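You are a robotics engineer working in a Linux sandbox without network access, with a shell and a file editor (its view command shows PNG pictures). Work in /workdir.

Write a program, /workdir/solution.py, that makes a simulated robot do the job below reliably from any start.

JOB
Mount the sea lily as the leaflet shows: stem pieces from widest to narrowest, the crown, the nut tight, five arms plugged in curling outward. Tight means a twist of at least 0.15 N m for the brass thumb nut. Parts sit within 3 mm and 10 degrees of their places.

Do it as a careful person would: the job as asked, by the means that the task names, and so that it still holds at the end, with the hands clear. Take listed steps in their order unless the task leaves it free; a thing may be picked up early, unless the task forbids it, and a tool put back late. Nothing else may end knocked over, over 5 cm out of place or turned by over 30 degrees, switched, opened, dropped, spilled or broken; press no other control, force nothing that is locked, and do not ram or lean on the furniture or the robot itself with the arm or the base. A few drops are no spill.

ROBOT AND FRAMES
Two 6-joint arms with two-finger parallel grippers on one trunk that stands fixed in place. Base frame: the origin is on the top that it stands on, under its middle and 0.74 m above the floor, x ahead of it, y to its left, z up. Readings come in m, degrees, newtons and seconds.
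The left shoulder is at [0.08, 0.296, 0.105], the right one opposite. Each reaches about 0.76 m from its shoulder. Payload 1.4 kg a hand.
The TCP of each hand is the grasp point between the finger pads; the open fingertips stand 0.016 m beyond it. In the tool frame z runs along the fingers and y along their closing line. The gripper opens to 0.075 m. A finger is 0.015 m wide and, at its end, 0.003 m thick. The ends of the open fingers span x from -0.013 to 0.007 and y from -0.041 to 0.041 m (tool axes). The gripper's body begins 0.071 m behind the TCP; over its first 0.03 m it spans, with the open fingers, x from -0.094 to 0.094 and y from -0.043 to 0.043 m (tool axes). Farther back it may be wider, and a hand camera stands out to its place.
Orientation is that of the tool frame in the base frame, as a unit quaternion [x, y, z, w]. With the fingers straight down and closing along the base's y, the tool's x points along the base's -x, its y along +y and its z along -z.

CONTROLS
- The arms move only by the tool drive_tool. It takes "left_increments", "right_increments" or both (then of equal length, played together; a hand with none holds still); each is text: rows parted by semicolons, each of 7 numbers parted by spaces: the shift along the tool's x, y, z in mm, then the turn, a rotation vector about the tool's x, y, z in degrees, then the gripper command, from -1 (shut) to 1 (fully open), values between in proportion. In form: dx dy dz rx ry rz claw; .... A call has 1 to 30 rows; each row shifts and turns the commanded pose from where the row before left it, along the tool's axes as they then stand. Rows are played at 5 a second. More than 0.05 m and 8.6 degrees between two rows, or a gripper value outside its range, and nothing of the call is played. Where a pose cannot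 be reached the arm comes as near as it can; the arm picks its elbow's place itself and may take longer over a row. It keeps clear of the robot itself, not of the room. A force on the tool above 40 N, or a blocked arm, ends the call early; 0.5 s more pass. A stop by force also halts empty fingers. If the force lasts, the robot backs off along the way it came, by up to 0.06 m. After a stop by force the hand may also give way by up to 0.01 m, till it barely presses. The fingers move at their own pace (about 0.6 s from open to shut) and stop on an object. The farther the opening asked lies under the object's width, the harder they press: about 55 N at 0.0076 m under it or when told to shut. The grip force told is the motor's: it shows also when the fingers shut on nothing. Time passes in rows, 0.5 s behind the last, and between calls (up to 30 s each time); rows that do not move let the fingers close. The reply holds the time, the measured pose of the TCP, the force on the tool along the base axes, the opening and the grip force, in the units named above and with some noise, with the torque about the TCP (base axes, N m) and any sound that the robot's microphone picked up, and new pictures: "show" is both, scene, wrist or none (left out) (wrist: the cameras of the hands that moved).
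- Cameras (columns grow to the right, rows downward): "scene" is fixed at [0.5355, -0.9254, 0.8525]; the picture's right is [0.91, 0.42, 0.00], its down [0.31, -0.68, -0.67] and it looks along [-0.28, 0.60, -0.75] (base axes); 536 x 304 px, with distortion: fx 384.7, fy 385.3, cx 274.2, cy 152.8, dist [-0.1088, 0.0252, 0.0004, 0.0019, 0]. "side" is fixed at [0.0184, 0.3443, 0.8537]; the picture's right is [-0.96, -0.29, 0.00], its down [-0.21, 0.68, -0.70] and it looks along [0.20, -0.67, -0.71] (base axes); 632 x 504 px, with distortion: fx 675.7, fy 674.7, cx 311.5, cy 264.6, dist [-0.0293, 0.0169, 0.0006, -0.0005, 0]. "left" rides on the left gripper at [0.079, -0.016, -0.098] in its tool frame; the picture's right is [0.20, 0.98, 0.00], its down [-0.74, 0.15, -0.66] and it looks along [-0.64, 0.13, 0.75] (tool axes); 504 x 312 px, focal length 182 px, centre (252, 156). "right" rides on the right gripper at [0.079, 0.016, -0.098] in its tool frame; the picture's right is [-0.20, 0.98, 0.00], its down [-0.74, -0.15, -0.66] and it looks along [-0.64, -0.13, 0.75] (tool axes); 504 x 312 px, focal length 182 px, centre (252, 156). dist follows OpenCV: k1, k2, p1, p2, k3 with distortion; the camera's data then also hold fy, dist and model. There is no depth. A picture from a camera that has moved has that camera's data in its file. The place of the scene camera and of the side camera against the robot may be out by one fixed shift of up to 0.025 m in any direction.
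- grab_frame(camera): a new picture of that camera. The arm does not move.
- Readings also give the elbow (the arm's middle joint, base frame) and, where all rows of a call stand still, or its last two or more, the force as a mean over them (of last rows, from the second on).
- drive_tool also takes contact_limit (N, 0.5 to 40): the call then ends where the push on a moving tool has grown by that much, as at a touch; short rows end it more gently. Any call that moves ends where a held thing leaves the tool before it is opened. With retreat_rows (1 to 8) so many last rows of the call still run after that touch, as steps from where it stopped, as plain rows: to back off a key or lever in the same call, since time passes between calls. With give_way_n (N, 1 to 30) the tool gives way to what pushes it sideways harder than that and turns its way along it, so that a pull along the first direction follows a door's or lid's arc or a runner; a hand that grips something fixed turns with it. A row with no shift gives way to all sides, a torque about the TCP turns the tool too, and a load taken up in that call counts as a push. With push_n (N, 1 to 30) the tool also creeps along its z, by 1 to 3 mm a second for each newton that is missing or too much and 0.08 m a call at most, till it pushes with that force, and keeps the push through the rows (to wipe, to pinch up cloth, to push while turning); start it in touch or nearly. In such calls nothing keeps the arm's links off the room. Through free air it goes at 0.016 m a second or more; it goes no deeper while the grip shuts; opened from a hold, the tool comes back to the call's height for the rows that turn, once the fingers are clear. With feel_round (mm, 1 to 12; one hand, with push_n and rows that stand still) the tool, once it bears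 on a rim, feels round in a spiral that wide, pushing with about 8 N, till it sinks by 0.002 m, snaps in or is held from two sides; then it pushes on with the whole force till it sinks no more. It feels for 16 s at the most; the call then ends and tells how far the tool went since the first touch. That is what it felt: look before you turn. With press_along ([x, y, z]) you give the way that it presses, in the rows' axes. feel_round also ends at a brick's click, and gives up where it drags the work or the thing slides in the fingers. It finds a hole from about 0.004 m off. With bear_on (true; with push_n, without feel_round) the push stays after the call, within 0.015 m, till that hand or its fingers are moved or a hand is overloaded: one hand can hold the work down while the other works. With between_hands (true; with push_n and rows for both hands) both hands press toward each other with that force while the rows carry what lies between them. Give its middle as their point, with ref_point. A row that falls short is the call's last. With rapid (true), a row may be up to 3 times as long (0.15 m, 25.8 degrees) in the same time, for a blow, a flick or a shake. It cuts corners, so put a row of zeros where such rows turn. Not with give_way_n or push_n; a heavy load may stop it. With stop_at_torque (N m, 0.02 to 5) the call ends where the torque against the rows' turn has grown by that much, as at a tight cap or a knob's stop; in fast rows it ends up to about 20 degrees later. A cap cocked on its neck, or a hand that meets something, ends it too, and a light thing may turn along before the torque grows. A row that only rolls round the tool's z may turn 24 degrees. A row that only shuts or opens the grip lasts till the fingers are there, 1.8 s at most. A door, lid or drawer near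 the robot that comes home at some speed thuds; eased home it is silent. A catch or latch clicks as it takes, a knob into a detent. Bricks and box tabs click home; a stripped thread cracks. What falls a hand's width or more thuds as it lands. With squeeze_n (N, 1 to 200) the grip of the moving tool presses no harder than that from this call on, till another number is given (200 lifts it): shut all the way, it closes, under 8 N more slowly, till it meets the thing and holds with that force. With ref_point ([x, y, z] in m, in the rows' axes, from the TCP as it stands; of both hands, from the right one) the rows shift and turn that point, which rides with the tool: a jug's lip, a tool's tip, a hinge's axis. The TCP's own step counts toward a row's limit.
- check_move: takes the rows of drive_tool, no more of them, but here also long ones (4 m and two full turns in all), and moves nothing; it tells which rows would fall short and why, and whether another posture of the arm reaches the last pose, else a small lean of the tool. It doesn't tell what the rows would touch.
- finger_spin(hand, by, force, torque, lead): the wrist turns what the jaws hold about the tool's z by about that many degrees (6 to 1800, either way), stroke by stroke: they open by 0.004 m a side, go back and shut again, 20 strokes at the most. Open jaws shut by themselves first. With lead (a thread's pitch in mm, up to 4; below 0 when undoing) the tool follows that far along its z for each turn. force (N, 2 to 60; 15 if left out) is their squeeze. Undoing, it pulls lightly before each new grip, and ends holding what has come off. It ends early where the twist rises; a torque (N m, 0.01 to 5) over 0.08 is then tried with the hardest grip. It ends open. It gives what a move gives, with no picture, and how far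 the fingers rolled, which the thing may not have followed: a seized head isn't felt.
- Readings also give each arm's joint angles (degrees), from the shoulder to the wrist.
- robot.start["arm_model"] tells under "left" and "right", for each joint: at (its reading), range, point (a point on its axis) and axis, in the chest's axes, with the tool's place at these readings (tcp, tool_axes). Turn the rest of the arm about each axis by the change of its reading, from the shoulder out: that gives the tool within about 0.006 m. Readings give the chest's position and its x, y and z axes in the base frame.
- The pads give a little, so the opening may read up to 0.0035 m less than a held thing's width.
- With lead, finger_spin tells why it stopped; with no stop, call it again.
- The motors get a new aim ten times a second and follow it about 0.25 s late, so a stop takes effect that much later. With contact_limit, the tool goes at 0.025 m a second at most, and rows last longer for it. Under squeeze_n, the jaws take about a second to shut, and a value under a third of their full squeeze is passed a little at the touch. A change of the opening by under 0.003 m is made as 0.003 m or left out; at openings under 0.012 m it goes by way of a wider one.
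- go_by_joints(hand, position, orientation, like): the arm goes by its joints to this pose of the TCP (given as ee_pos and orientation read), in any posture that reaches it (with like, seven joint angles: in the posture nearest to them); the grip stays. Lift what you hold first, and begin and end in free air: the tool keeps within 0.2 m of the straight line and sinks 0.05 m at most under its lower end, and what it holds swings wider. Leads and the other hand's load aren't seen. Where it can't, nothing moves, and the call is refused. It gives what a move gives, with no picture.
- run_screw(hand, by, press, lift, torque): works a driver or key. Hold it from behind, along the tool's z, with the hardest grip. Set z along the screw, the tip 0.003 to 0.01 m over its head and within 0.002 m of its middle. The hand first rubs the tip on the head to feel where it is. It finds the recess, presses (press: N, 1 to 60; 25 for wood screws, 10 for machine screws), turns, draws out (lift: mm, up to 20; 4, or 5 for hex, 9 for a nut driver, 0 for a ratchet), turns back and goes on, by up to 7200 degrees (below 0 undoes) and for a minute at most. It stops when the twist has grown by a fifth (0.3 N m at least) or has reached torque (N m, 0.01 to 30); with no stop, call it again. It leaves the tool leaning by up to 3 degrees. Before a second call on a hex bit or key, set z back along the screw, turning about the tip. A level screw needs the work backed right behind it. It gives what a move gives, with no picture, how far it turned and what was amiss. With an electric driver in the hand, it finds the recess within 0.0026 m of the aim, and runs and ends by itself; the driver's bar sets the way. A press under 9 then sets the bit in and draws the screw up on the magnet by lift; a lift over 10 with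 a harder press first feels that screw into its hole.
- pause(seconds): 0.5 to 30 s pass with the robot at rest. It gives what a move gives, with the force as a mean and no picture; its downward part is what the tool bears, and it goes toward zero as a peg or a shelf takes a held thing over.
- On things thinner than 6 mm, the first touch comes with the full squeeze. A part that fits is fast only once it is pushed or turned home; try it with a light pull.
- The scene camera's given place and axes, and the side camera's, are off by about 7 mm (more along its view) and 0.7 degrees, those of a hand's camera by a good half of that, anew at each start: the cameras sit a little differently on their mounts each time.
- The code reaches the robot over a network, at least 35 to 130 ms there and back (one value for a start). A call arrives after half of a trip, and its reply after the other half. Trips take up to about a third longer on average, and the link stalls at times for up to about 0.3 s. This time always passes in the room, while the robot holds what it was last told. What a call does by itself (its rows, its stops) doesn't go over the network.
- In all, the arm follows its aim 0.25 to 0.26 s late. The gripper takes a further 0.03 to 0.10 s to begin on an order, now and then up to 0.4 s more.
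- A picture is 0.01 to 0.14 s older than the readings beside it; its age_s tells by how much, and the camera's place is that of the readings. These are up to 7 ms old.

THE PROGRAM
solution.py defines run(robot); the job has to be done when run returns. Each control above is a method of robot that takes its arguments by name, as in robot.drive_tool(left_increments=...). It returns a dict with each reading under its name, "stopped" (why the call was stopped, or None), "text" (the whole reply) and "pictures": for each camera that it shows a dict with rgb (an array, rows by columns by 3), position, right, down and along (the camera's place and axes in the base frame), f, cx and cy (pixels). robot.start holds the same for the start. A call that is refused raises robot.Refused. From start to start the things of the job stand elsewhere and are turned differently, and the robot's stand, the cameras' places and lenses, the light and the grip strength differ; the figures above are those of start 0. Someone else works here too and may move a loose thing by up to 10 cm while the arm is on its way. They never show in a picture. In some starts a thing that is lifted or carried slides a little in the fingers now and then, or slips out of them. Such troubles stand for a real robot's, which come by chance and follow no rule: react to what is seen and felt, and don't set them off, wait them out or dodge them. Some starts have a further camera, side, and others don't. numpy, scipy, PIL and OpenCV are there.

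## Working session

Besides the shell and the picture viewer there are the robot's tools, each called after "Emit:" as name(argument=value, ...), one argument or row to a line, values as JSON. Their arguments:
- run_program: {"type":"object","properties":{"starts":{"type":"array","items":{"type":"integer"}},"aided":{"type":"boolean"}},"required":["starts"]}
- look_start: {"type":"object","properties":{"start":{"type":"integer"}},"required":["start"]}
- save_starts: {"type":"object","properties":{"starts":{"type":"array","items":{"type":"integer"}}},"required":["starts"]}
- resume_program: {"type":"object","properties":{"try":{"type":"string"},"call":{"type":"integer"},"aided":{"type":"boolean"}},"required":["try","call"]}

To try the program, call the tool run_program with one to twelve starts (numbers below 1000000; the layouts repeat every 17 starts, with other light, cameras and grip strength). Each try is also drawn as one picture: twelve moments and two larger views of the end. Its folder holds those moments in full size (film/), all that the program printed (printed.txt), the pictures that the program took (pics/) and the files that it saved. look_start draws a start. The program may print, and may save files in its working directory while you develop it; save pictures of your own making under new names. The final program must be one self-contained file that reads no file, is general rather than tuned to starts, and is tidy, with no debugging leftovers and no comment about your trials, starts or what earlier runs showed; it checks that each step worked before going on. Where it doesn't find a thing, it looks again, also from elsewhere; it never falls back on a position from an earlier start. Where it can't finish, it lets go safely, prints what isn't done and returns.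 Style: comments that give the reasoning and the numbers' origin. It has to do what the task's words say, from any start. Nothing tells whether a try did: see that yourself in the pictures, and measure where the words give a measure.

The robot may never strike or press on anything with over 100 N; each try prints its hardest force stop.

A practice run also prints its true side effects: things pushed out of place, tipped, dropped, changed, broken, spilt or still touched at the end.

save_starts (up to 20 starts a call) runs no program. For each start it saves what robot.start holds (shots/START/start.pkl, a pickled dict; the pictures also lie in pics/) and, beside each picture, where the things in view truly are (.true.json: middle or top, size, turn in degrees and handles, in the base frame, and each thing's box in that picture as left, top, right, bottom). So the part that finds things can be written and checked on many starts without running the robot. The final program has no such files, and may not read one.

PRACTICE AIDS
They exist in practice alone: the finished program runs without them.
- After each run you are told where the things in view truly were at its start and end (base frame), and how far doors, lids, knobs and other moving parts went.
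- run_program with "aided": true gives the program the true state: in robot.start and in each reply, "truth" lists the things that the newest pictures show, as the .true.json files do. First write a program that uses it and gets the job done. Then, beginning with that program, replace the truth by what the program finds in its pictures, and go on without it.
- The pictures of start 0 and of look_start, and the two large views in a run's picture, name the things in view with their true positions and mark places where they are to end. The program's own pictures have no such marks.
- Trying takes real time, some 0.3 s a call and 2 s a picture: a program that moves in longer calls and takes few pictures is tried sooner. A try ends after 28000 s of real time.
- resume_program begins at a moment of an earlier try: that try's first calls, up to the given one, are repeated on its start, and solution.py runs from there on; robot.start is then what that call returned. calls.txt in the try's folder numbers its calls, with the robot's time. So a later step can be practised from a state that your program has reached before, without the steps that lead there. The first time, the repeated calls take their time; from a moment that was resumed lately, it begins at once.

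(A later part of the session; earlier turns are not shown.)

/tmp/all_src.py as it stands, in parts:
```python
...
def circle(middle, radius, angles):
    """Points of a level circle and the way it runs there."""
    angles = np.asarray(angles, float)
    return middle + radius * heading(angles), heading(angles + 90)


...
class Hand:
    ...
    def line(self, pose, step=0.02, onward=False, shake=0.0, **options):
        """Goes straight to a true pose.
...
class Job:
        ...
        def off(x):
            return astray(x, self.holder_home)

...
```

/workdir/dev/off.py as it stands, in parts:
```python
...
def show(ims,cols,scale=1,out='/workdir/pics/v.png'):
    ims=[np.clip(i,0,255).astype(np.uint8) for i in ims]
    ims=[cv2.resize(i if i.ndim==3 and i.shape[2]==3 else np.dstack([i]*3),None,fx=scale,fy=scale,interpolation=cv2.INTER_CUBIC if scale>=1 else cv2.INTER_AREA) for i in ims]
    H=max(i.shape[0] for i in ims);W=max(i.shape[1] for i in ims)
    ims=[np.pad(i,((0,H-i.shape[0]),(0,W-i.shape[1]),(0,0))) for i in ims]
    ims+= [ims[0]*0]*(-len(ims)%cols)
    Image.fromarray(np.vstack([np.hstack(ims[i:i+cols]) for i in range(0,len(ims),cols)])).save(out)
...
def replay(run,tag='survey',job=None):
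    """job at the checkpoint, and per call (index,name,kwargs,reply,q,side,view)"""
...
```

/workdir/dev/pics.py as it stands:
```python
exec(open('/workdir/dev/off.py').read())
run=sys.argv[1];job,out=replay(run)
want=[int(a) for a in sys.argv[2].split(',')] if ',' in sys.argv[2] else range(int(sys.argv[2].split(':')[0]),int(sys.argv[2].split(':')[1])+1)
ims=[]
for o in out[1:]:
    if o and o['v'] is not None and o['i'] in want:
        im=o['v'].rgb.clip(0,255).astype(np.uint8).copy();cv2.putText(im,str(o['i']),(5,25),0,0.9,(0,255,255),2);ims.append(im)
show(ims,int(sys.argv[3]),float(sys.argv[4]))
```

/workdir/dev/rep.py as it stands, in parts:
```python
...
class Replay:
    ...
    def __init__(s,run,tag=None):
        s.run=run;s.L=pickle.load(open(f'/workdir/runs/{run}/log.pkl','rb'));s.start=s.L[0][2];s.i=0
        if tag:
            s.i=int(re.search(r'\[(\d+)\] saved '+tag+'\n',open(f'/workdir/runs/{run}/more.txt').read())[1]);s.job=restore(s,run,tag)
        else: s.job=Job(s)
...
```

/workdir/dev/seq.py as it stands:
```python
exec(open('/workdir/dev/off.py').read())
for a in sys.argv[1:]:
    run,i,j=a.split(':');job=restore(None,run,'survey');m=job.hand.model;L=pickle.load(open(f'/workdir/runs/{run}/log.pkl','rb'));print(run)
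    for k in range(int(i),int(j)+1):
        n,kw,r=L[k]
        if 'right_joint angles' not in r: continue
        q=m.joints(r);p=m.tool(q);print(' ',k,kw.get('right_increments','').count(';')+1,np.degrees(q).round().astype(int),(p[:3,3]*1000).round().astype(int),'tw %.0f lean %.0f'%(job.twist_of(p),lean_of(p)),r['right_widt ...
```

```bash
cd /workdir && for r in runs/04[59]_*; do echo -n "${r:5} "; grep -h -E "over crown" $r/more.txt | awk '{printf "%.1f(tw%.0f) ",$7,$5}'; echo; done; grep -E "^\[(4[6-9][0-9]|50[0-9])\]" runs/049_start65/more.txt | cut -c1-130 | tail -32
```

```text
045_start34 0.7(tw-9) 3.2(tw36) 6.4(tw35) 0.2(tw33) 5.3(tw35) 
045_start37 -0.4(tw-10) 0.6(tw36) 1.0(tw36) 11.5(tw35) 2.1(tw36) 
045_start44 -0.0(tw-22) 1.9(tw32) -0.0(tw32) 5.7(tw33) 2.6(tw36) 0.7(tw40) 5.0(tw40) 
045_start45 0.8(tw24) 1.8(tw33) 1.6(tw34) 1.6(tw39) 2.7(tw38) 
045_start46 0.0(tw41) 8.1(tw31) -0.8(tw31) 8.3(tw37) 0.6(tw33) 
045_start50 -0.9(tw14) -0.4(tw34) -0.4(tw35) -0.0(tw35) -0.1(tw39) 
045_start51 0.4(tw-9) 0.5(tw36) -1.8(tw35) 0.5(tw35) 4.1(tw36) 
045_start52 -0.3(tw9) -0.0(tw33) 0.6(tw37) 0.6(tw36) 0.6(tw38) 
049_start53 
049_start54 5.3(tw-10) 0.6(tw32) 6.5(tw37) -0.0(tw34) 3.5(tw42) 15.1(tw42) 16.1(tw42) 
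049_start55 5.6(tw9) 1.5(tw33) 1.5(tw33) 1.4(tw36) 2.0(tw38) 
049_start56 
049_start57 -0.0(tw-0) 0.9(tw32) 6.1(tw35) 3.8(tw33) 1.0(tw38) 
049_start58 -1.0(tw-18) 0.8(tw35) 0.8(tw34) 2.7(tw35) -0.5(tw40) 
049_start59 4.7(tw11) 5.8(tw30) 1.4(tw32) 1.2(tw36) 4.4(tw35) 
049_start60 0.2(tw38) -0.2(tw31) 0.3(tw33) 0.6(tw34) -0.4(tw34) 
049_start64 -0.3(tw3) -0.1(tw32) 0.7(tw35) 2.8(tw34) 1.1(tw35) 
049_start65 0.6(tw34) 1.0(tw38) 0.4(tw38) 9.2(tw38) 
049_start66 0.1(tw14) -0.2(tw35) -0.1(tw35) -0.3(tw35) -1.5(tw36) 
049_start67 -3.2(tw14) 0.6(tw14) -0.3(tw34) -0.1(tw35) -0.5(tw36) 10.1(tw39) 
[467] over crown 0.0057 38.49978321757334 slid 0.4247923940446374
[471]    tap 0 [0. 0.] aim -3.3 [-0.83 -0.22 -2.84] [-1.3  0.7 -1.5]
[472]    tap 0 [-0.83 -0.22] aim -8.0 [-0.97 -0.06 -8.64] [-3.2  0.4 -2.6]
[473] in 0.24170332551384788 [-2.  -0.5  2.1]
[475] turned -84 -80.07503518767264 [-3.4 -2.6 -3.4] [-0.04, -0.17, 0.89]
[478] base [ -1.     4.9  -72.43] []
[479] crown [3, 4] [-0.04 -0.19] -180.42442577396795 0.8890784417962088 0.8125 []
[479] socket 1 1.2059214
[479] saved arm3
[481] near holder [ 1.32 -2.37 -0.  ]
[487] grip arm 3 42 0.0057 [33.92  0.12 34.16]
[489] lifted 0.9787234042553191 [-0.21 -0.4  -3.02 -0.01] 1.161553187548465 []
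[497] over crown 0.0057 38.31689480411208 slid 9.23665843277821
[502]    tap 0 [0. 0.] aim -2.1 [ 0.21 -0.7  -2.43] [-4.6  0.5 -3.2]
[503]    tap 0 [0. 0.] aim -8.0 [ 0.87 -0.94 -8.61] [-5.6  3.8 -5.9]
[504] in 2.798573241401925 [-0.8  0.3  1.4]
[508] in -5.234254873684701 [ 0.7 -0.2  1.4]
[509] turned -84 0.0 [0.8 0.4 0.5] [0.03, 0.03, 0.01]
```

```bash
cd /workdir && grep -E "^\[(4[5-9][0-9]|50[0-9]|6[5-7][0-9])\]" runs/049_start54/more.txt | grep -v " tap " | cut -c1-130; python3 dev/pics.py 049_start54 470:495 4 0.7
```

```text
[458] over crown 0.0059 34.33982730999131 slid -0.018522155874972634
[465] in 0.10793755109486658 [-0.5 -0.6  2.7]
[467] turned -80 -76.58992055426756 [-5.5 -3.9 -5.7] [0.2, -0.22, 0.8]
[470] base [ -3.27  -7.93 -67.36] []
[471] crown [3] [-0.21  0.79] -171.31683949380465 -0.4150281789762325 1.0 []
[471] saved arm4
[472] near holder [-0.1  -0.75 -1.84]
[478] grip arm 4 47 0.0057 [33.43 -0.76 29.12]
[480] lifted 1.0 [-0.34  0.06 -0.24 -0.54] 0.8785947378198111 []
[485] base [-0.16  1.65  0.2 ] []
[487] crown [3] [-1.01  0.44] -170.71290858556043 0.4045368287544593 1.0 []
[491] base [-0.09 -0.21  0.03] []
[493] crown [3] [-0.9  0.3] -170.5257305846802 0.15527732263698507 1.0 []
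[501] over crown 0.0057 41.51224273205935 slid 3.524146932311234
[658] saved trouble658
[661] base [0.17 0.17 0.03] []
[663] crown [3] [-0.41 -0.23] -170.80935222300394 -0.31429355058048686 1.0 []
[669] over crown 0.0055 41.81504597063852 slid 15.145393865034663
```

View /workdir/pics/v.png

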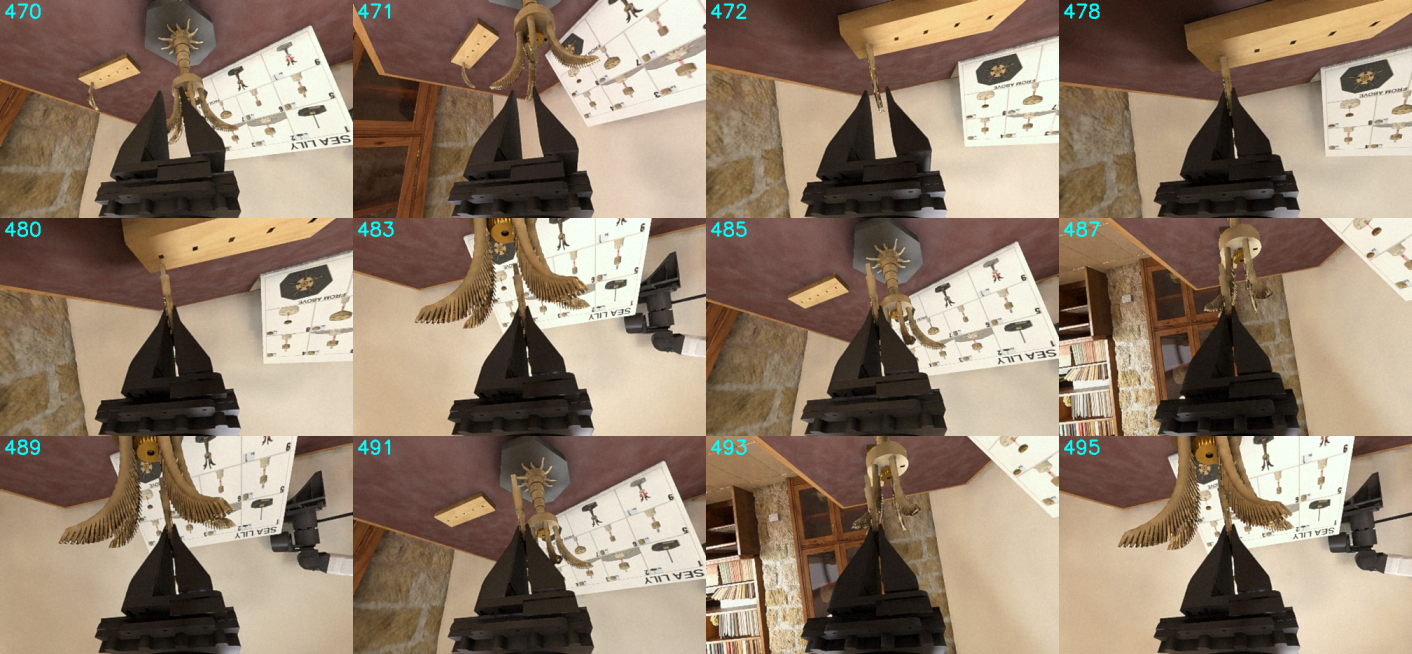

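```bash
cd /workdir && cat > /tmp/n8.py <<'E'
exec(open('/workdir/dev/off.py').read())
import re
ims=[]
def add(o):
    im=o['v'].rgb[45:175,225:275].clip(0,255).astype(np.uint8);im=cv2.resize(im,None,fx=2.4,fy=2.4,interpolation=cv2.INTER_CUBIC);cv2.putText(im,str(o['i']),(5,300),0,0.7,(0,255,255),2)
    im[::48,:12]=(255,0,0);ims.append(im)
for run,rg in (('049_start54',(478,480,483,485,489,495,661,664,829)),('049_start65',(487,489,492,493))):
    job,out=replay(run)
    for i in rg:
        if out[i]['v'] is not None: add(out[i])
for run in ('045_start46','045_start37','045_start34','049_start67','049_start59'):
    job,out=replay(run);t=open(f'/workdir/runs/{run}/more.txt').read()
    for m in re.finditer(r'\[(\d+)\] grip arm.*?\[(\d+)\] over crown \S+ \S+ slid (\S+)(.*?)\] in ',t,re.S):
        if float(m[3])>5.5:
            for o in out[int(m[1]):int(m[2])]:
                if o and o['v'] is not None and len(ims)<36 and (o['i']<int(m[1])+3 or o['i']>int(m[2])-10): add(o)
            print(run,m[1],m[3][:4],m[4].count('tap'),m[4].split('\n')[-2][:80])
show(ims,12,1)
E
python3 /tmp/n8.py; grep -E "^\[(50[0-9]|5[1-4][0-9]|6[4-5][0-9])\]" runs/049_start54/more.txt | cut -c1-100 | head -24
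```

```text
045_start46 427 8.14 2 [443]    tap 0 [0. 0.] aim -8.0 [ 1.08  0.33 -6.37] [0.8 0.7 0.7]
045_start46 495 8.26 2 [509]    tap 0 [ 1.09 -0.39] aim -8.0 [ 0.91  0.14 -9.  ] [-4.6  1.7 -6.2]
045_start37 439 11.5 2 [460]    tap 0 [0.93 0.42] aim -8.0 [ 1.08  0.16 -7.29] [-0.8  0.   0.6]
045_start34 448 6.39 3 [468]    tap 0 [-0.29 -0.62] aim -8.0 [-0.26 -0.46 -7.7 ] [-0.4  0.3 -0.5]
049_start67 749 10.0 2 [767]    tap 0 [1.13 0.78] aim -8.0 [ 1.29  0.68 -7.7 ] [-2.1 -0.5 -1.3]
049_start59 338 5.80 2 [354]    tap 0 [0.52 0.88] aim -8.0 [ 0.68  1.64 -7.99] [0.4 0.  0.8]
[501] over crown 0.0057 41.51224273205935 slid 3.524146932311234
[506]    tap 0 [0. 0.] aim -3.3 [ 0.8   0.22 -0.17] [ 1.2 -0.9  2.3]
[509]    tap 0 [-0.4  0. ] aim -4.2 [ 0.27 -0.06 -0.29] [-3.   2.4 -3.1]
[512]    tap 0 [-0.6  0.4] aim -4.3 [ 0.24  1.42 -0.17] [-1.   1.1  0.4]
[515]    tap 0 [-0.4 -0.8] aim -4.2 [-0.97 -0.57 -0.18] [-0.2  0.   0.5]
[518]    tap 0 [ 0.4 -1. ] aim -4.2 [ 0.4   0.39 -0.2 ] [ 1.9 -0.5  3.1]
[521]    tap 0 [-1.   0.8] aim -4.2 [-2.11  2.47 -0.09] [ 0.6 -0.6  1.5]
[524]    tap 0 [ 0.4 -1.2] aim -4.1 [-0.29 -0.23 -0.34] [0.8 0.9 1.9]
[527]    tap 0 [ 1.2 -0.8] aim -4.3 [ 1.27  0.08 -0.15] [-1.9  1.4  0.8]
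[530]    tap 0 [-1.  1.] aim -4.1 [-1.44  2.06 -0.2 ] [-0.7  0.2  0.9]
[533]    tap 0 [-0.2 -1.6] aim -4.2 [-0.66  0.12 -0.19] [0.2 0.2 1.3]
[536]    tap 0 [-1.8  0.2] aim -4.2 [-2.38 -0.34 -0.17] [-1.2  0.5 -0.4]
[539]    tap 0 [ 1.  -1.4] aim -4.2 [ 0.59 -1.16 -0.14] [-1.1  1.5  0.3]
[542]    tap 0 [1.4 1.4] aim -4.1 [ 1.17  2.61 -0.25] [ 0.2 -0.4  1.5]
[545]    tap 0 [-1.  -1.6] aim -4.2 [-1.3   0.11 -0.2 ] [0.9 0.8 1.5]
[548]    tap 0 [ 2.  -0.6] aim -4.2 [ 1.64 -0.79 -0.05] [ 0.8 -0.4  1.8]
[641]    tap 0 [ 3.4 -1.4] aim -0.0 [ 3.47 -1.11  3.63] [-2.4 -0.3  0.2]
[644]    tap 0 [ 4.  -0.4] aim -0.4 [ 3.88 -1.51  3.63] [ 1.9 -0.8  2.4]
[647]    tap 0 [ 3.2 -2. ] aim -0.4 [ 3.14 -1.66  3.52] [-2.6  2.8 -1.3]
[650]    tap 0 [ 3.8 -2.2] aim -0.5 [ 3.48 -1.02  3.73] [-1.9 -0.3  0.2]
[653]    tap 0 [ 3.4 -2.4] aim -0.3 [ 2.45 -1.27  3.9 ] [ 0.7 -1.5  1.4]
[658] saved trouble658
```

View /workdir/pics/v.png

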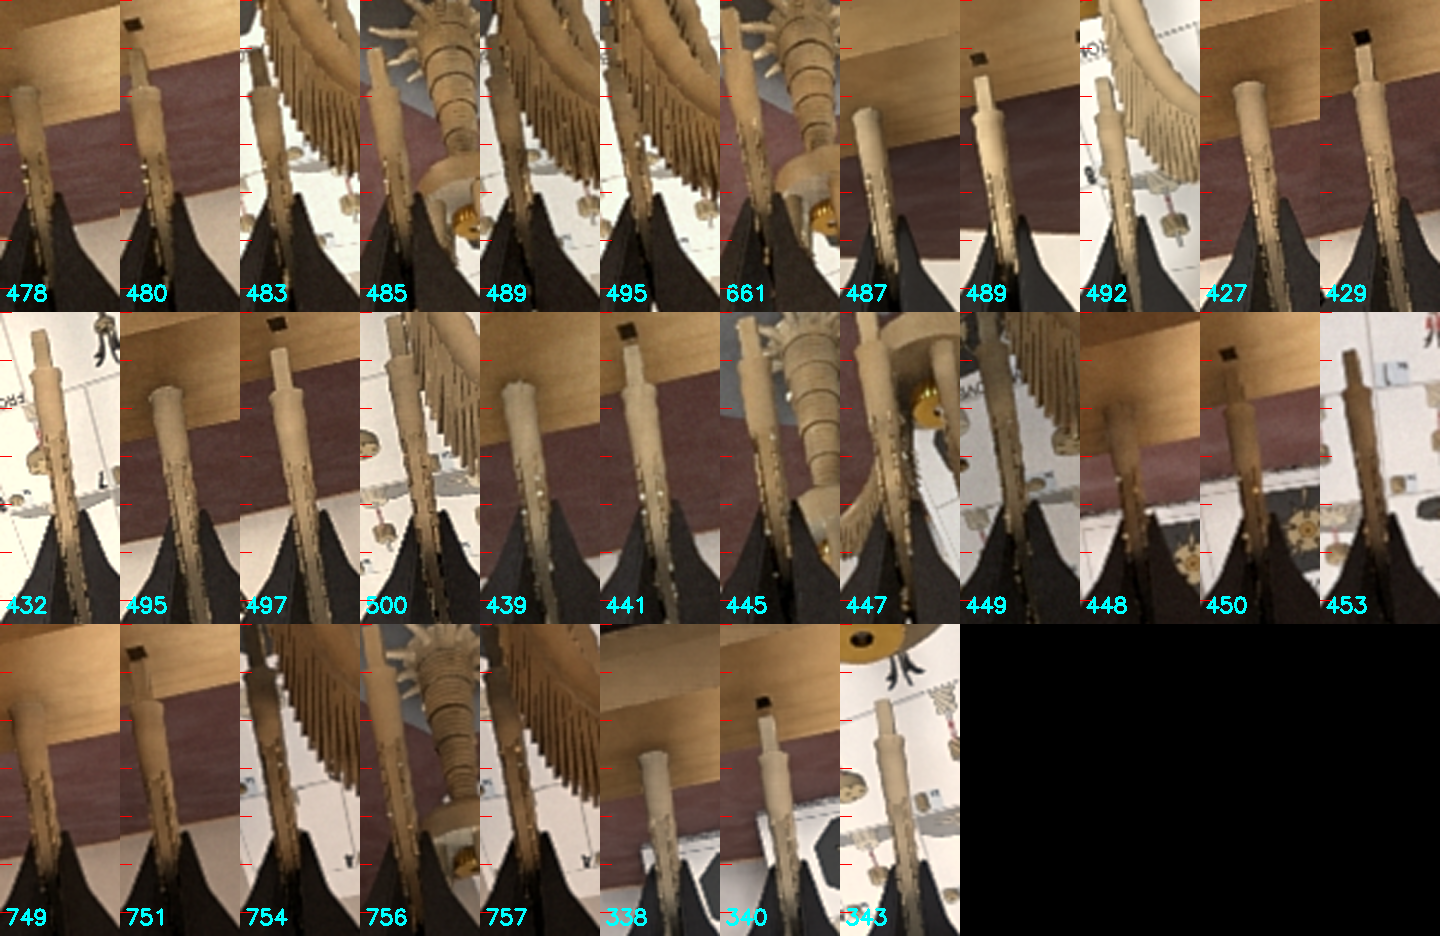

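```bash
cd /workdir && cat > dev/taps.py <<'E'
exec(open('/workdir/dev/off.py').read())
import re
ims=[]
for a in sys.argv[1:]:
    run,i0,i1=a.split(':');T=[]
    for l in open(f'/workdir/runs/{run}/more.txt'):
        if ' tap ' in l and int(i0)<=int(l[1:l.index(']')])<=int(i1):
            T.append([float(x) for x in re.findall(r'-?\d+\.?\d*(?:e[-+]\d+)?',l)])
    T=np.array(T);im=np.full((440,440,3),255,np.uint8)
    for g in range(-6,7): cv2.line(im,(220+g*32,0),(220+g*32,440),(220,)*3 if g else (0,0,0));cv2.line(im,(0,220+g*32),(440,220+g*32),(220,)*3 if g else (0,0,0))
    for k,t in enumerate(T):
        d=t[7]-np.median(T[max(0,k-3):k+4,7]);p=(int(220+t[5]*32),int(220-t[6]*32))
        cv2.circle(im,p,5,(255,0,0) if d<-0.35 else (0,160,0) if d>0.35 else (0,0,255),-1);cv2.putText(im,'%d'%k,(p[0]+5,p[1]),0,0.35,(0,0,0))
    print(a,T[:,7].round(1).tolist());ims.append(im)
show(ims,3)
E
python3 dev/taps.py 049_start54:500:658 049_start54:669:823 049_start54:830:992 049_start67:450:615 049_start60:205:357; grep -v " tap " runs/049_start67/more.txt | grep -E "^\[(4[3-9][0-9]|6[0-4][0-9])\]" | cut -c1-130;  grep -E "^\[6[2-4][0-9]\]" runs/049_start67/more.txt | grep tap | cut -c1-100; grep -v " tap " runs/049_start60/more.txt | grep -E "^\[(2[0-9][0-9]|3[0-9][0-9])\]" | cut -c1-130
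```

```text
049_start54:500:658 [-0.2, -0.3, -0.2, -0.2, -0.2, -0.1, -0.3, -0.2, -0.2, -0.2, -0.2, -0.1, -0.2, -0.2, -0.0, -0.1, -0.4, -0.2, -0.2, -0.2, -0.2, -0.2, -0.3, -0.2, -0.1, -0.3, -0.3, -0.5, -0.1, 0.9, 0.9, 1.0, 1.0, 1.1, 4.0, 4.2, 4.1, 4.3, 4.3, 4.3, 4.3, 4.2, 4.4, 4.1, 4.0, 3.6, 3.6, 3.5, 3.7, 3.9]
049_start54:669:823 [0.7, 1.8, 1.8, 2.0, 2.0, 2.2, 2.1, 2.3, 2.1, 2.2, 2.2, 2.1, 2.0, 2.0, 1.9, 1.7, 1.7, 1.6, 1.7, 1.6, 1.6, 1.5, 1.7, 1.5, 1.6, 1.5, 1.6, 1.4, 1.6, 1.5, 1.6, 1.6, 1.5, 1.4, 1.5, 1.3, 1.5, 1.4, 1.5, 1.4, 1.5, 1.4, 1.5, 1.4, 1.4, 1.5, 1.3, 1.5, 1.4, 1.4]
049_start54:830:992 [3.0, 3.5, 3.7, 3.5, 3.7, 3.9, 3.7, 3.7, 3.4, 3.7, 3.5, 3.4, 3.3, 3.3, 3.2, 3.1, 3.0, 3.0, 3.1, 2.7, 2.2, 2.1, 2.3, 2.3, 1.9, 2.1, 2.1, 2.1, 2.1, 2.2, 2.1, 1.9, 2.2, 2.2, 2.2, 2.2, 2.0, 2.3, 2.4, 2.1, 2.1, 2.1, 2.2, 2.2, 2.2, 1.9, 2.3, 2.3, 2.3, 2.6]
049_start67:450:615 [0.1, -0.6, -0.0, -0.6, 0.1, -0.1, 0.1, -0.0, -0.1, 0.0, 0.0, -0.0, 0.2, 0.0, 0.1, -1.0, -1.4, -0.1, -0.1, -1.3, -1.2, -1.4, -1.5, -1.7, -1.3, -2.0, -1.5, -2.0, -1.6, 0.1, 0.9, 1.8, 3.1, 3.4, 3.8, 4.3, 5.4, 5.9, 8.3, 8.9, 11.2, 13.0, 15.3, 15.7, 17.0, 17.8, 20.1, 20.5, 22.5, 25.2]
049_start60:205:357 [2.7, -1.8, -1.8, -1.7, -1.7, -1.8, -1.7, -1.7, -1.8, -1.9, -1.8, -1.8, -1.8, -2.0, -1.8, -2.0, -2.1, -2.0, -2.0, -1.9, -2.1, -2.1, -2.0, -2.1, -2.0, -2.1, -2.2, -2.1, -2.1, -2.1, -2.1, -2.2, -2.0, -2.1, -2.1, -2.1, -2.2, -2.2, -2.1, -2.2, -2.2, -2.2, -2.2, -2.1, -2.2, -2.5, -2.3, -2.2, -2.3, -2.4]
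[431] stroke 20 2184 0.0223 0.03 [ 0.5  1.1 -0.3]
[432]   more -1.7 0.0 0.25
[433]   more -5.7 -3.3 0.29
[434]   more -9.7 -6.9 0.33
[435]   more -13.7 -10.7 0.37
[435] nut tight 2183.5397206235557 0.305
[437] saved tight
[438] base [1.02 0.62 0.65] []
[439] crown [0, 1, 2, 3, 4] [-1.37 -0.21] 13.94797396380283 None 0.8125 []
[440] holder [-0.32 -0.54 -6.12]
[440] curl 0.6790596 0.22853279
[441] near holder [-1.46  0.06  5.68]
[447] grip arm 0 42 0.0057 [33.13  0.25 31.46]
[449] lifted 0.7777777777777778 [ 0.04  1.    5.47 -0.26] -0.27319433731219256 []
[459] over crown 0.0057 14.144890501368991 slid -3.150743978504594
[615] saved trouble615
[618] base [ 0.23 -1.03 -0.69] []
[619] crown [1, 2, 3, 4] [-1.36  0.56] 13.804503626618384 0.5496900645773966 1.0 []
[626] over crown 0.0057 14.104975074037611 slid 0.6031144826080248
[633] in -0.18055888104887008 [-0.4 -0.5  3.5]
[635] turned -64 -60.70227167609741 [-3.5 -4.3 -4.3] [0.02, -0.05, 0.96]
[638] base [ -2.86  -1.27 -50.89] []
[639] crown [2, 3, 4] [-0.78  0.64] -37.30895867001257 -0.229928448352692 1.0 []
[639] saved arm1
[640] near holder [-0.51 -1.07  4.08]
[646] grip arm 1 42 0.0057 [32.63  0.06 30.99]
[648] lifted 0.9019607843137255 [-0.84  0.67  9.99 -0.26] -0.4219874494854843 []
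[631]    tap 0 [0. 0.] aim -2.4 [ 0.68 -0.18 -2.3 ] [1.1 0.3 1. ]
[632]    tap 0 [0. 0.] aim -8.0 [ 0.96 -0.58 -8.22] [ 0.7 -0.5 -0.5]
[202] stack 1.0
[203] plan crown [ 236.94 -482.59   15.  ] 0.0 18.0 None
[207] grip crown True 0.0567 59.3 [ 2.74 -0.38  6.15]
[209] at rod 0.0567 [-0.36  0.17 -3.66]
[357] saved trouble357
[367] plan crown [ 305.52 -153.55   15.  ] 0.0 18.0 None
[371] grip crown True 0.057 59.9 [ 1.57 -0.65  6.61]
[373] saved trouble373
[377] plan crown [ 318.67 -144.46   15.  ] 0.0 18.0 None
[382] grip crown True 0.0567 59.5 [2.3  0.53 7.2 ]
[384] at rod 0.0567 [-0.14  0.47 -4.71]
[398] align 1.0 12.185566872986897
```

View /workdir/pics/v.png

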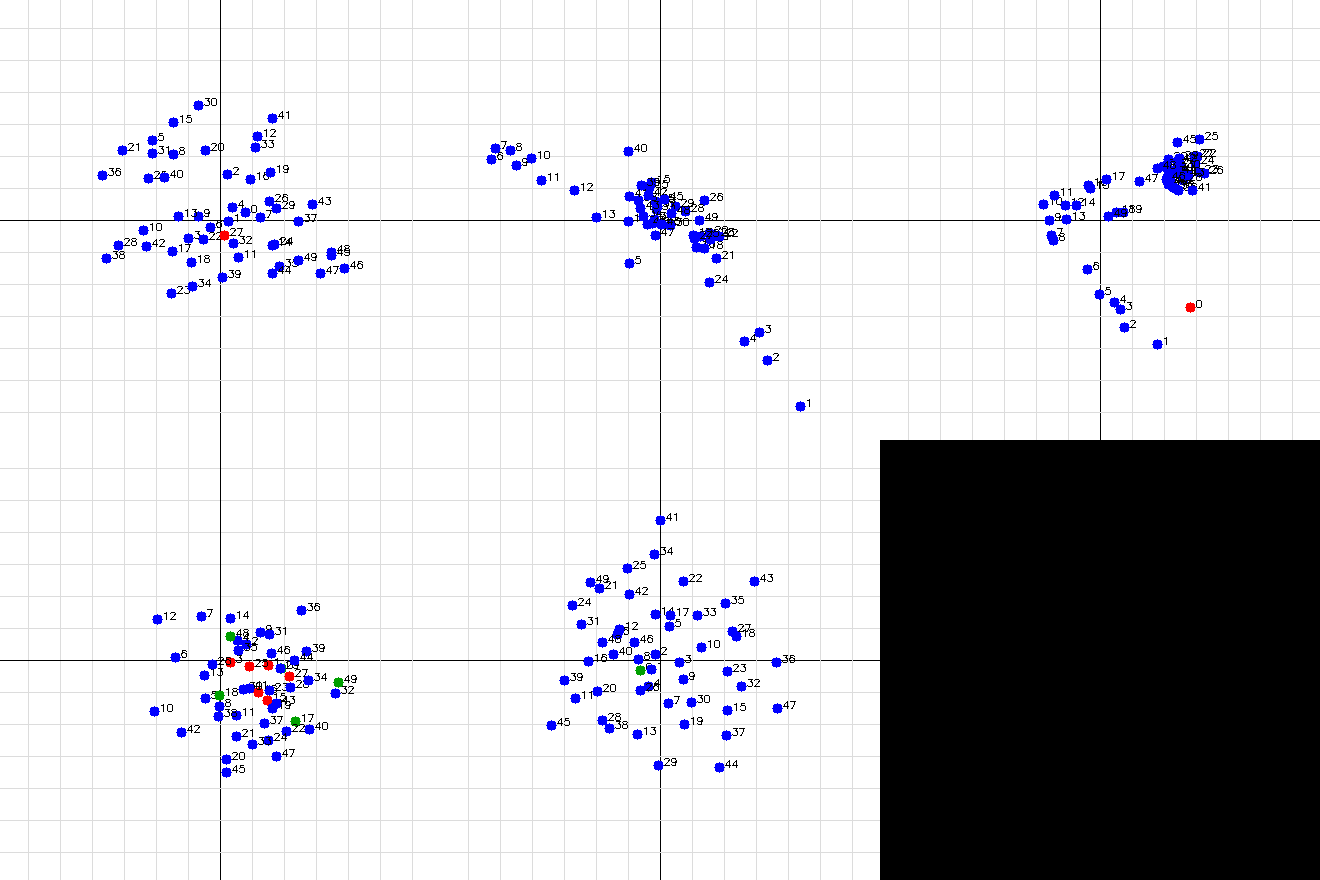

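```bash
cd /workdir && python3 dev/seq.py 049_start67:451:470 049_start60:209:222 049_start60:384:394 049_start54:495:507 | cut -c1-12,34-200; grep tap runs/049_start60/more.txt | grep -E "^\[(38|39|21)[0-9]\]" | cut -c1-90; cat > /tmp/n9.py <<'E'
exec(open('/workdir/dev/off.py').read())
ims=[]
for run,rg in (('049_start60',(204,207,209,382,384)),('049_start67',(452,621)),('049_start54',(495,))):
    job,out=replay(run)
    for i in rg:
        o=out[i] if out[i]['v'] is not None else out[i-1]
        im=o['v'].rgb[0:190,170:340].clip(0,255).astype(np.uint8).copy();cv2.putText(im,str(o['i']),(5,180),0,0.5,(0,255,255),1);ims.append(im)
show(ims,4,2)
E
python3 /tmp/n9.py
```

```text
049_start67
  451 18 [ -] [ 344 -306  254] tw 16 lean 44 0.0057 [ 0 -1  2]
  452 3 [ -6 [ 342 -301  236] tw 14 lean 44 0.0057 [ 2 -2  4]
  453 6 [ -5 [ 342 -300  234] tw 14 lean 44 0.0057 [ 1 -1  2]
  454 6 [ -5 [ 341 -300  235] tw 14 lean 44 0.0057 [ 0  1 -1]
  455 8 [ -5 [ 343 -300  230] tw 14 lean 44 0.0057 [ 0  1 -1]
  456 7 [ -5 [ 343 -301  226] tw 14 lean 44 0.0057 [ 0 -1  1]
  457 7 [ -5 [ 343 -301  222] tw 14 lean 44 0.0057 [-1  0  0]
  458 7 [ -5 [ 344 -300  221] tw 14 lean 45 0.0057 [-2  0 -1]
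  459 1 [ -5 [ 342 -300  225] tw 14 lean 44 0.0057 [ 0  0 -3]
  460 6 [ -7 [ 344 -306  226] tw 15 lean 44 0.0057 [0 1 0]
  461 6 [ -8 [ 343 -307  224] tw 16 lean 44 0.0057 [-1  0 -1]
  462 6 [ -7 [ 344 -307  225] tw 15 lean 44 0.0057 [0 0 0]
  463 9 [ -7 [ 344 -307  221] tw 15 lean 45 0.0057 [ 0  0 -1]
  464 2 [ -7 [ 343 -307  222] tw 15 lean 44 0.0057 [ 0  0 -2]
  465 7 [ -7 [ 342 -307  224] tw 15 lean 44 0.0057 [ 0 -1 -1]
  466 9 [ -7 [ 344 -307  221] tw 15 lean 45 0.0057 [0 0 2]
  467 3 [ -7 [ 342 -306  222] tw 15 lean 45 0.0057 [-2  1 -4]
  468 6 [ -7 [ 343 -307  225] tw 15 lean 44 0.0057 [-5 -2 -6]
  469 9 [ -7 [ 343 -307  221] tw 15 lean 45 0.0057 [ 1 -1  1]
  470 3 [ -7 [ 341 -306  222] tw 15 lean 45 0.0057 [-1  0 -1]
049_start60
  209 27 [ 33 -286  214] tw -0 lean 18 0.0567 [1 0 0]
  210 6 [ 2  -289  206] tw 0 lean 18 0.0567 [ 0  0 -1]
  211 8 [ 3  -288  200] tw 0 lean 18 0.0567 [ 0  1 -1]
  212 9 [ 3  -288  196] tw 0 lean 18 0.0567 [0 0 0]
  213 8 [ 3  -287  196] tw 0 lean 19 0.0567 [-5  0 -1]
  214 5 [ 3  -288  197] tw 0 lean 18 0.0567 [-2  0 -2]
  215 7 [ 3  -288  199] tw 0 lean 18 0.0567 [-1  0 -2]
  216 9 [ 2  -288  196] tw 0 lean 18 0.0567 [ 0 -1  0]
  217 3 [ 2  -289  197] tw 0 lean 18 0.0567 [ 0  0 -4]
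  218 7 [ 2  -288  199] tw 0 lean 18 0.0567 [ 0  0 -1]
  219 9 [ 3  -288  196] tw 0 lean 19 0.0567 [1 1 3]
  220 3 [ 3  -288  197] tw 0 lean 18 0.0567 [-6  0 -6]
  221 7 [ 3  -287  199] tw 0 lean 18 0.0567 [-1  0 -2]
  222 9 [ 3  -286  196] tw -0 lean 19 0.0567 [-1 -1 -1]
049_start60
  384 24 [ 32 -287  215] tw -0 lean 18 0.0567 [-1  0 -2]
  385 6 [ 2  -288  209] tw 0 lean 18 0.0567 [0 1 0]
  386 6 [ 2  -288  207] tw 0 lean 18 0.0567 [1 0 1]
  387 6 [ 2  -289  208] tw 0 lean 18 0.0567 [-1  0 -3]
  388 9 [ 3  -287  201] tw 0 lean 18 0.0567 [0 0 0]
  389 8 [ 3  -288  195] tw 0 lean 18 0.0567 [ 0  1 -1]
  390 9 [ 2  -288  189] tw 0 lean 18 0.0567 [ 0  1 -2]
  391 8 [ 2  -288  184] tw 0 lean 18 0.0567 [ 0  0 -1]
  392 8 [ 2  -288  178] tw 0 lean 18 0.0567 [1 0 0]
  393 3 [  3 [ 323 -287  160] tw 0 lean 18 0.0567 [2 0 2]
  394 3 [  3 [ 323 -288  160] tw -0 lean 18 0.0745 [1 0 0]
049_start54
  495 15 [ -] [ 380 -274  244] tw 40 lean 48 0.0057 [2 0 1]
  496 2 [-10 [ 380 -281  236] tw 42 lean 49 0.0057 [2 0 1]
  497 6 [-10 [ 382 -280  233] tw 42 lean 49 0.0057 [-1  1 -2]
  498 8 [-11 [ 382 -280  228] tw 42 lean 49 0.0057 [0 0 0]
  499 7 [-10 [ 382 -280  226] tw 42 lean 49 0.0057 [ 0 -1  1]
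  500 7 [-10 [ 383 -279  226] tw 42 lean 50 0.0057 [1 0 2]
  501 1 [-10 [ 381 -279  229] tw 42 lean 49 0.0057 [-5  3 -6]
  502 6 [-10 [ 378 -276  229] tw 41 lean 49 0.0057 [ 0  0 -1]
  503 6 [-10 [ 376 -275  228] tw 41 lean 49 0.0057 [ 0  1 -1]
  504 6 [ -9 [ 378 -275  228] tw 41 lean 49 0.0057 [1 0 1]
  505 6 [ -9 [ 377 -273  228] tw 41 lean 49 0.0057 [-3  1 -4]
  506 9 [-10 [ 377 -275  226] tw 41 lean 49 0.0057 [ 1 -1  2]
  507 3 [-10 [ 377 -275  227] tw 41 lean 49 0.0057 [ 0 -1  1]
[211]    tap 0 [0. 0.] aim 2.8 [-0.62 -0.34  2.74] [ 0.5  0.6 -1.4]
[212]    tap 0 [0. 0.] aim -3.2 [-0.28 -0.31 -1.77] [-0.1  0.4 -0.2]
[213]    tap 0 [0. 0.] aim -9.0 [-0.13  0.18 -1.8 ] [-4.7  0.  -1.2]
[216]    tap 0 [ 0.2 -0.6] aim -5.8 [ 0.62 -0.09 -1.69] [-0.5 -0.6  0.1]
[219]    tap 0 [-0.8 -0.4] aim -5.7 [-0.37 -0.83 -1.71] [1.1 0.7 2.7]
[388]    tap 0 [0. 0.] aim 3.5 [-0.46  0.09  2.86] [ 0.5  0.1 -0.2]
[389]    tap 0 [0. 0.] aim -2.5 [-0.56 -0.25 -3.08] [ 0.2  0.9 -1.3]
[390]    tap 0 [-0.56 -0.25] aim -9.0 [-0.51  0.18 -9.04] [ 0.1  0.6 -1.9]
[391]    tap 0 [0. 0.] aim -2.5 [-0.06  0.2  -2.31] [-0.3 -0.3 -1.3]
[392]    tap 0 [0. 0.] aim -8.0 [ 0.15 -0.12 -7.9 ] [ 1.3 -0.5 -0.2]
```

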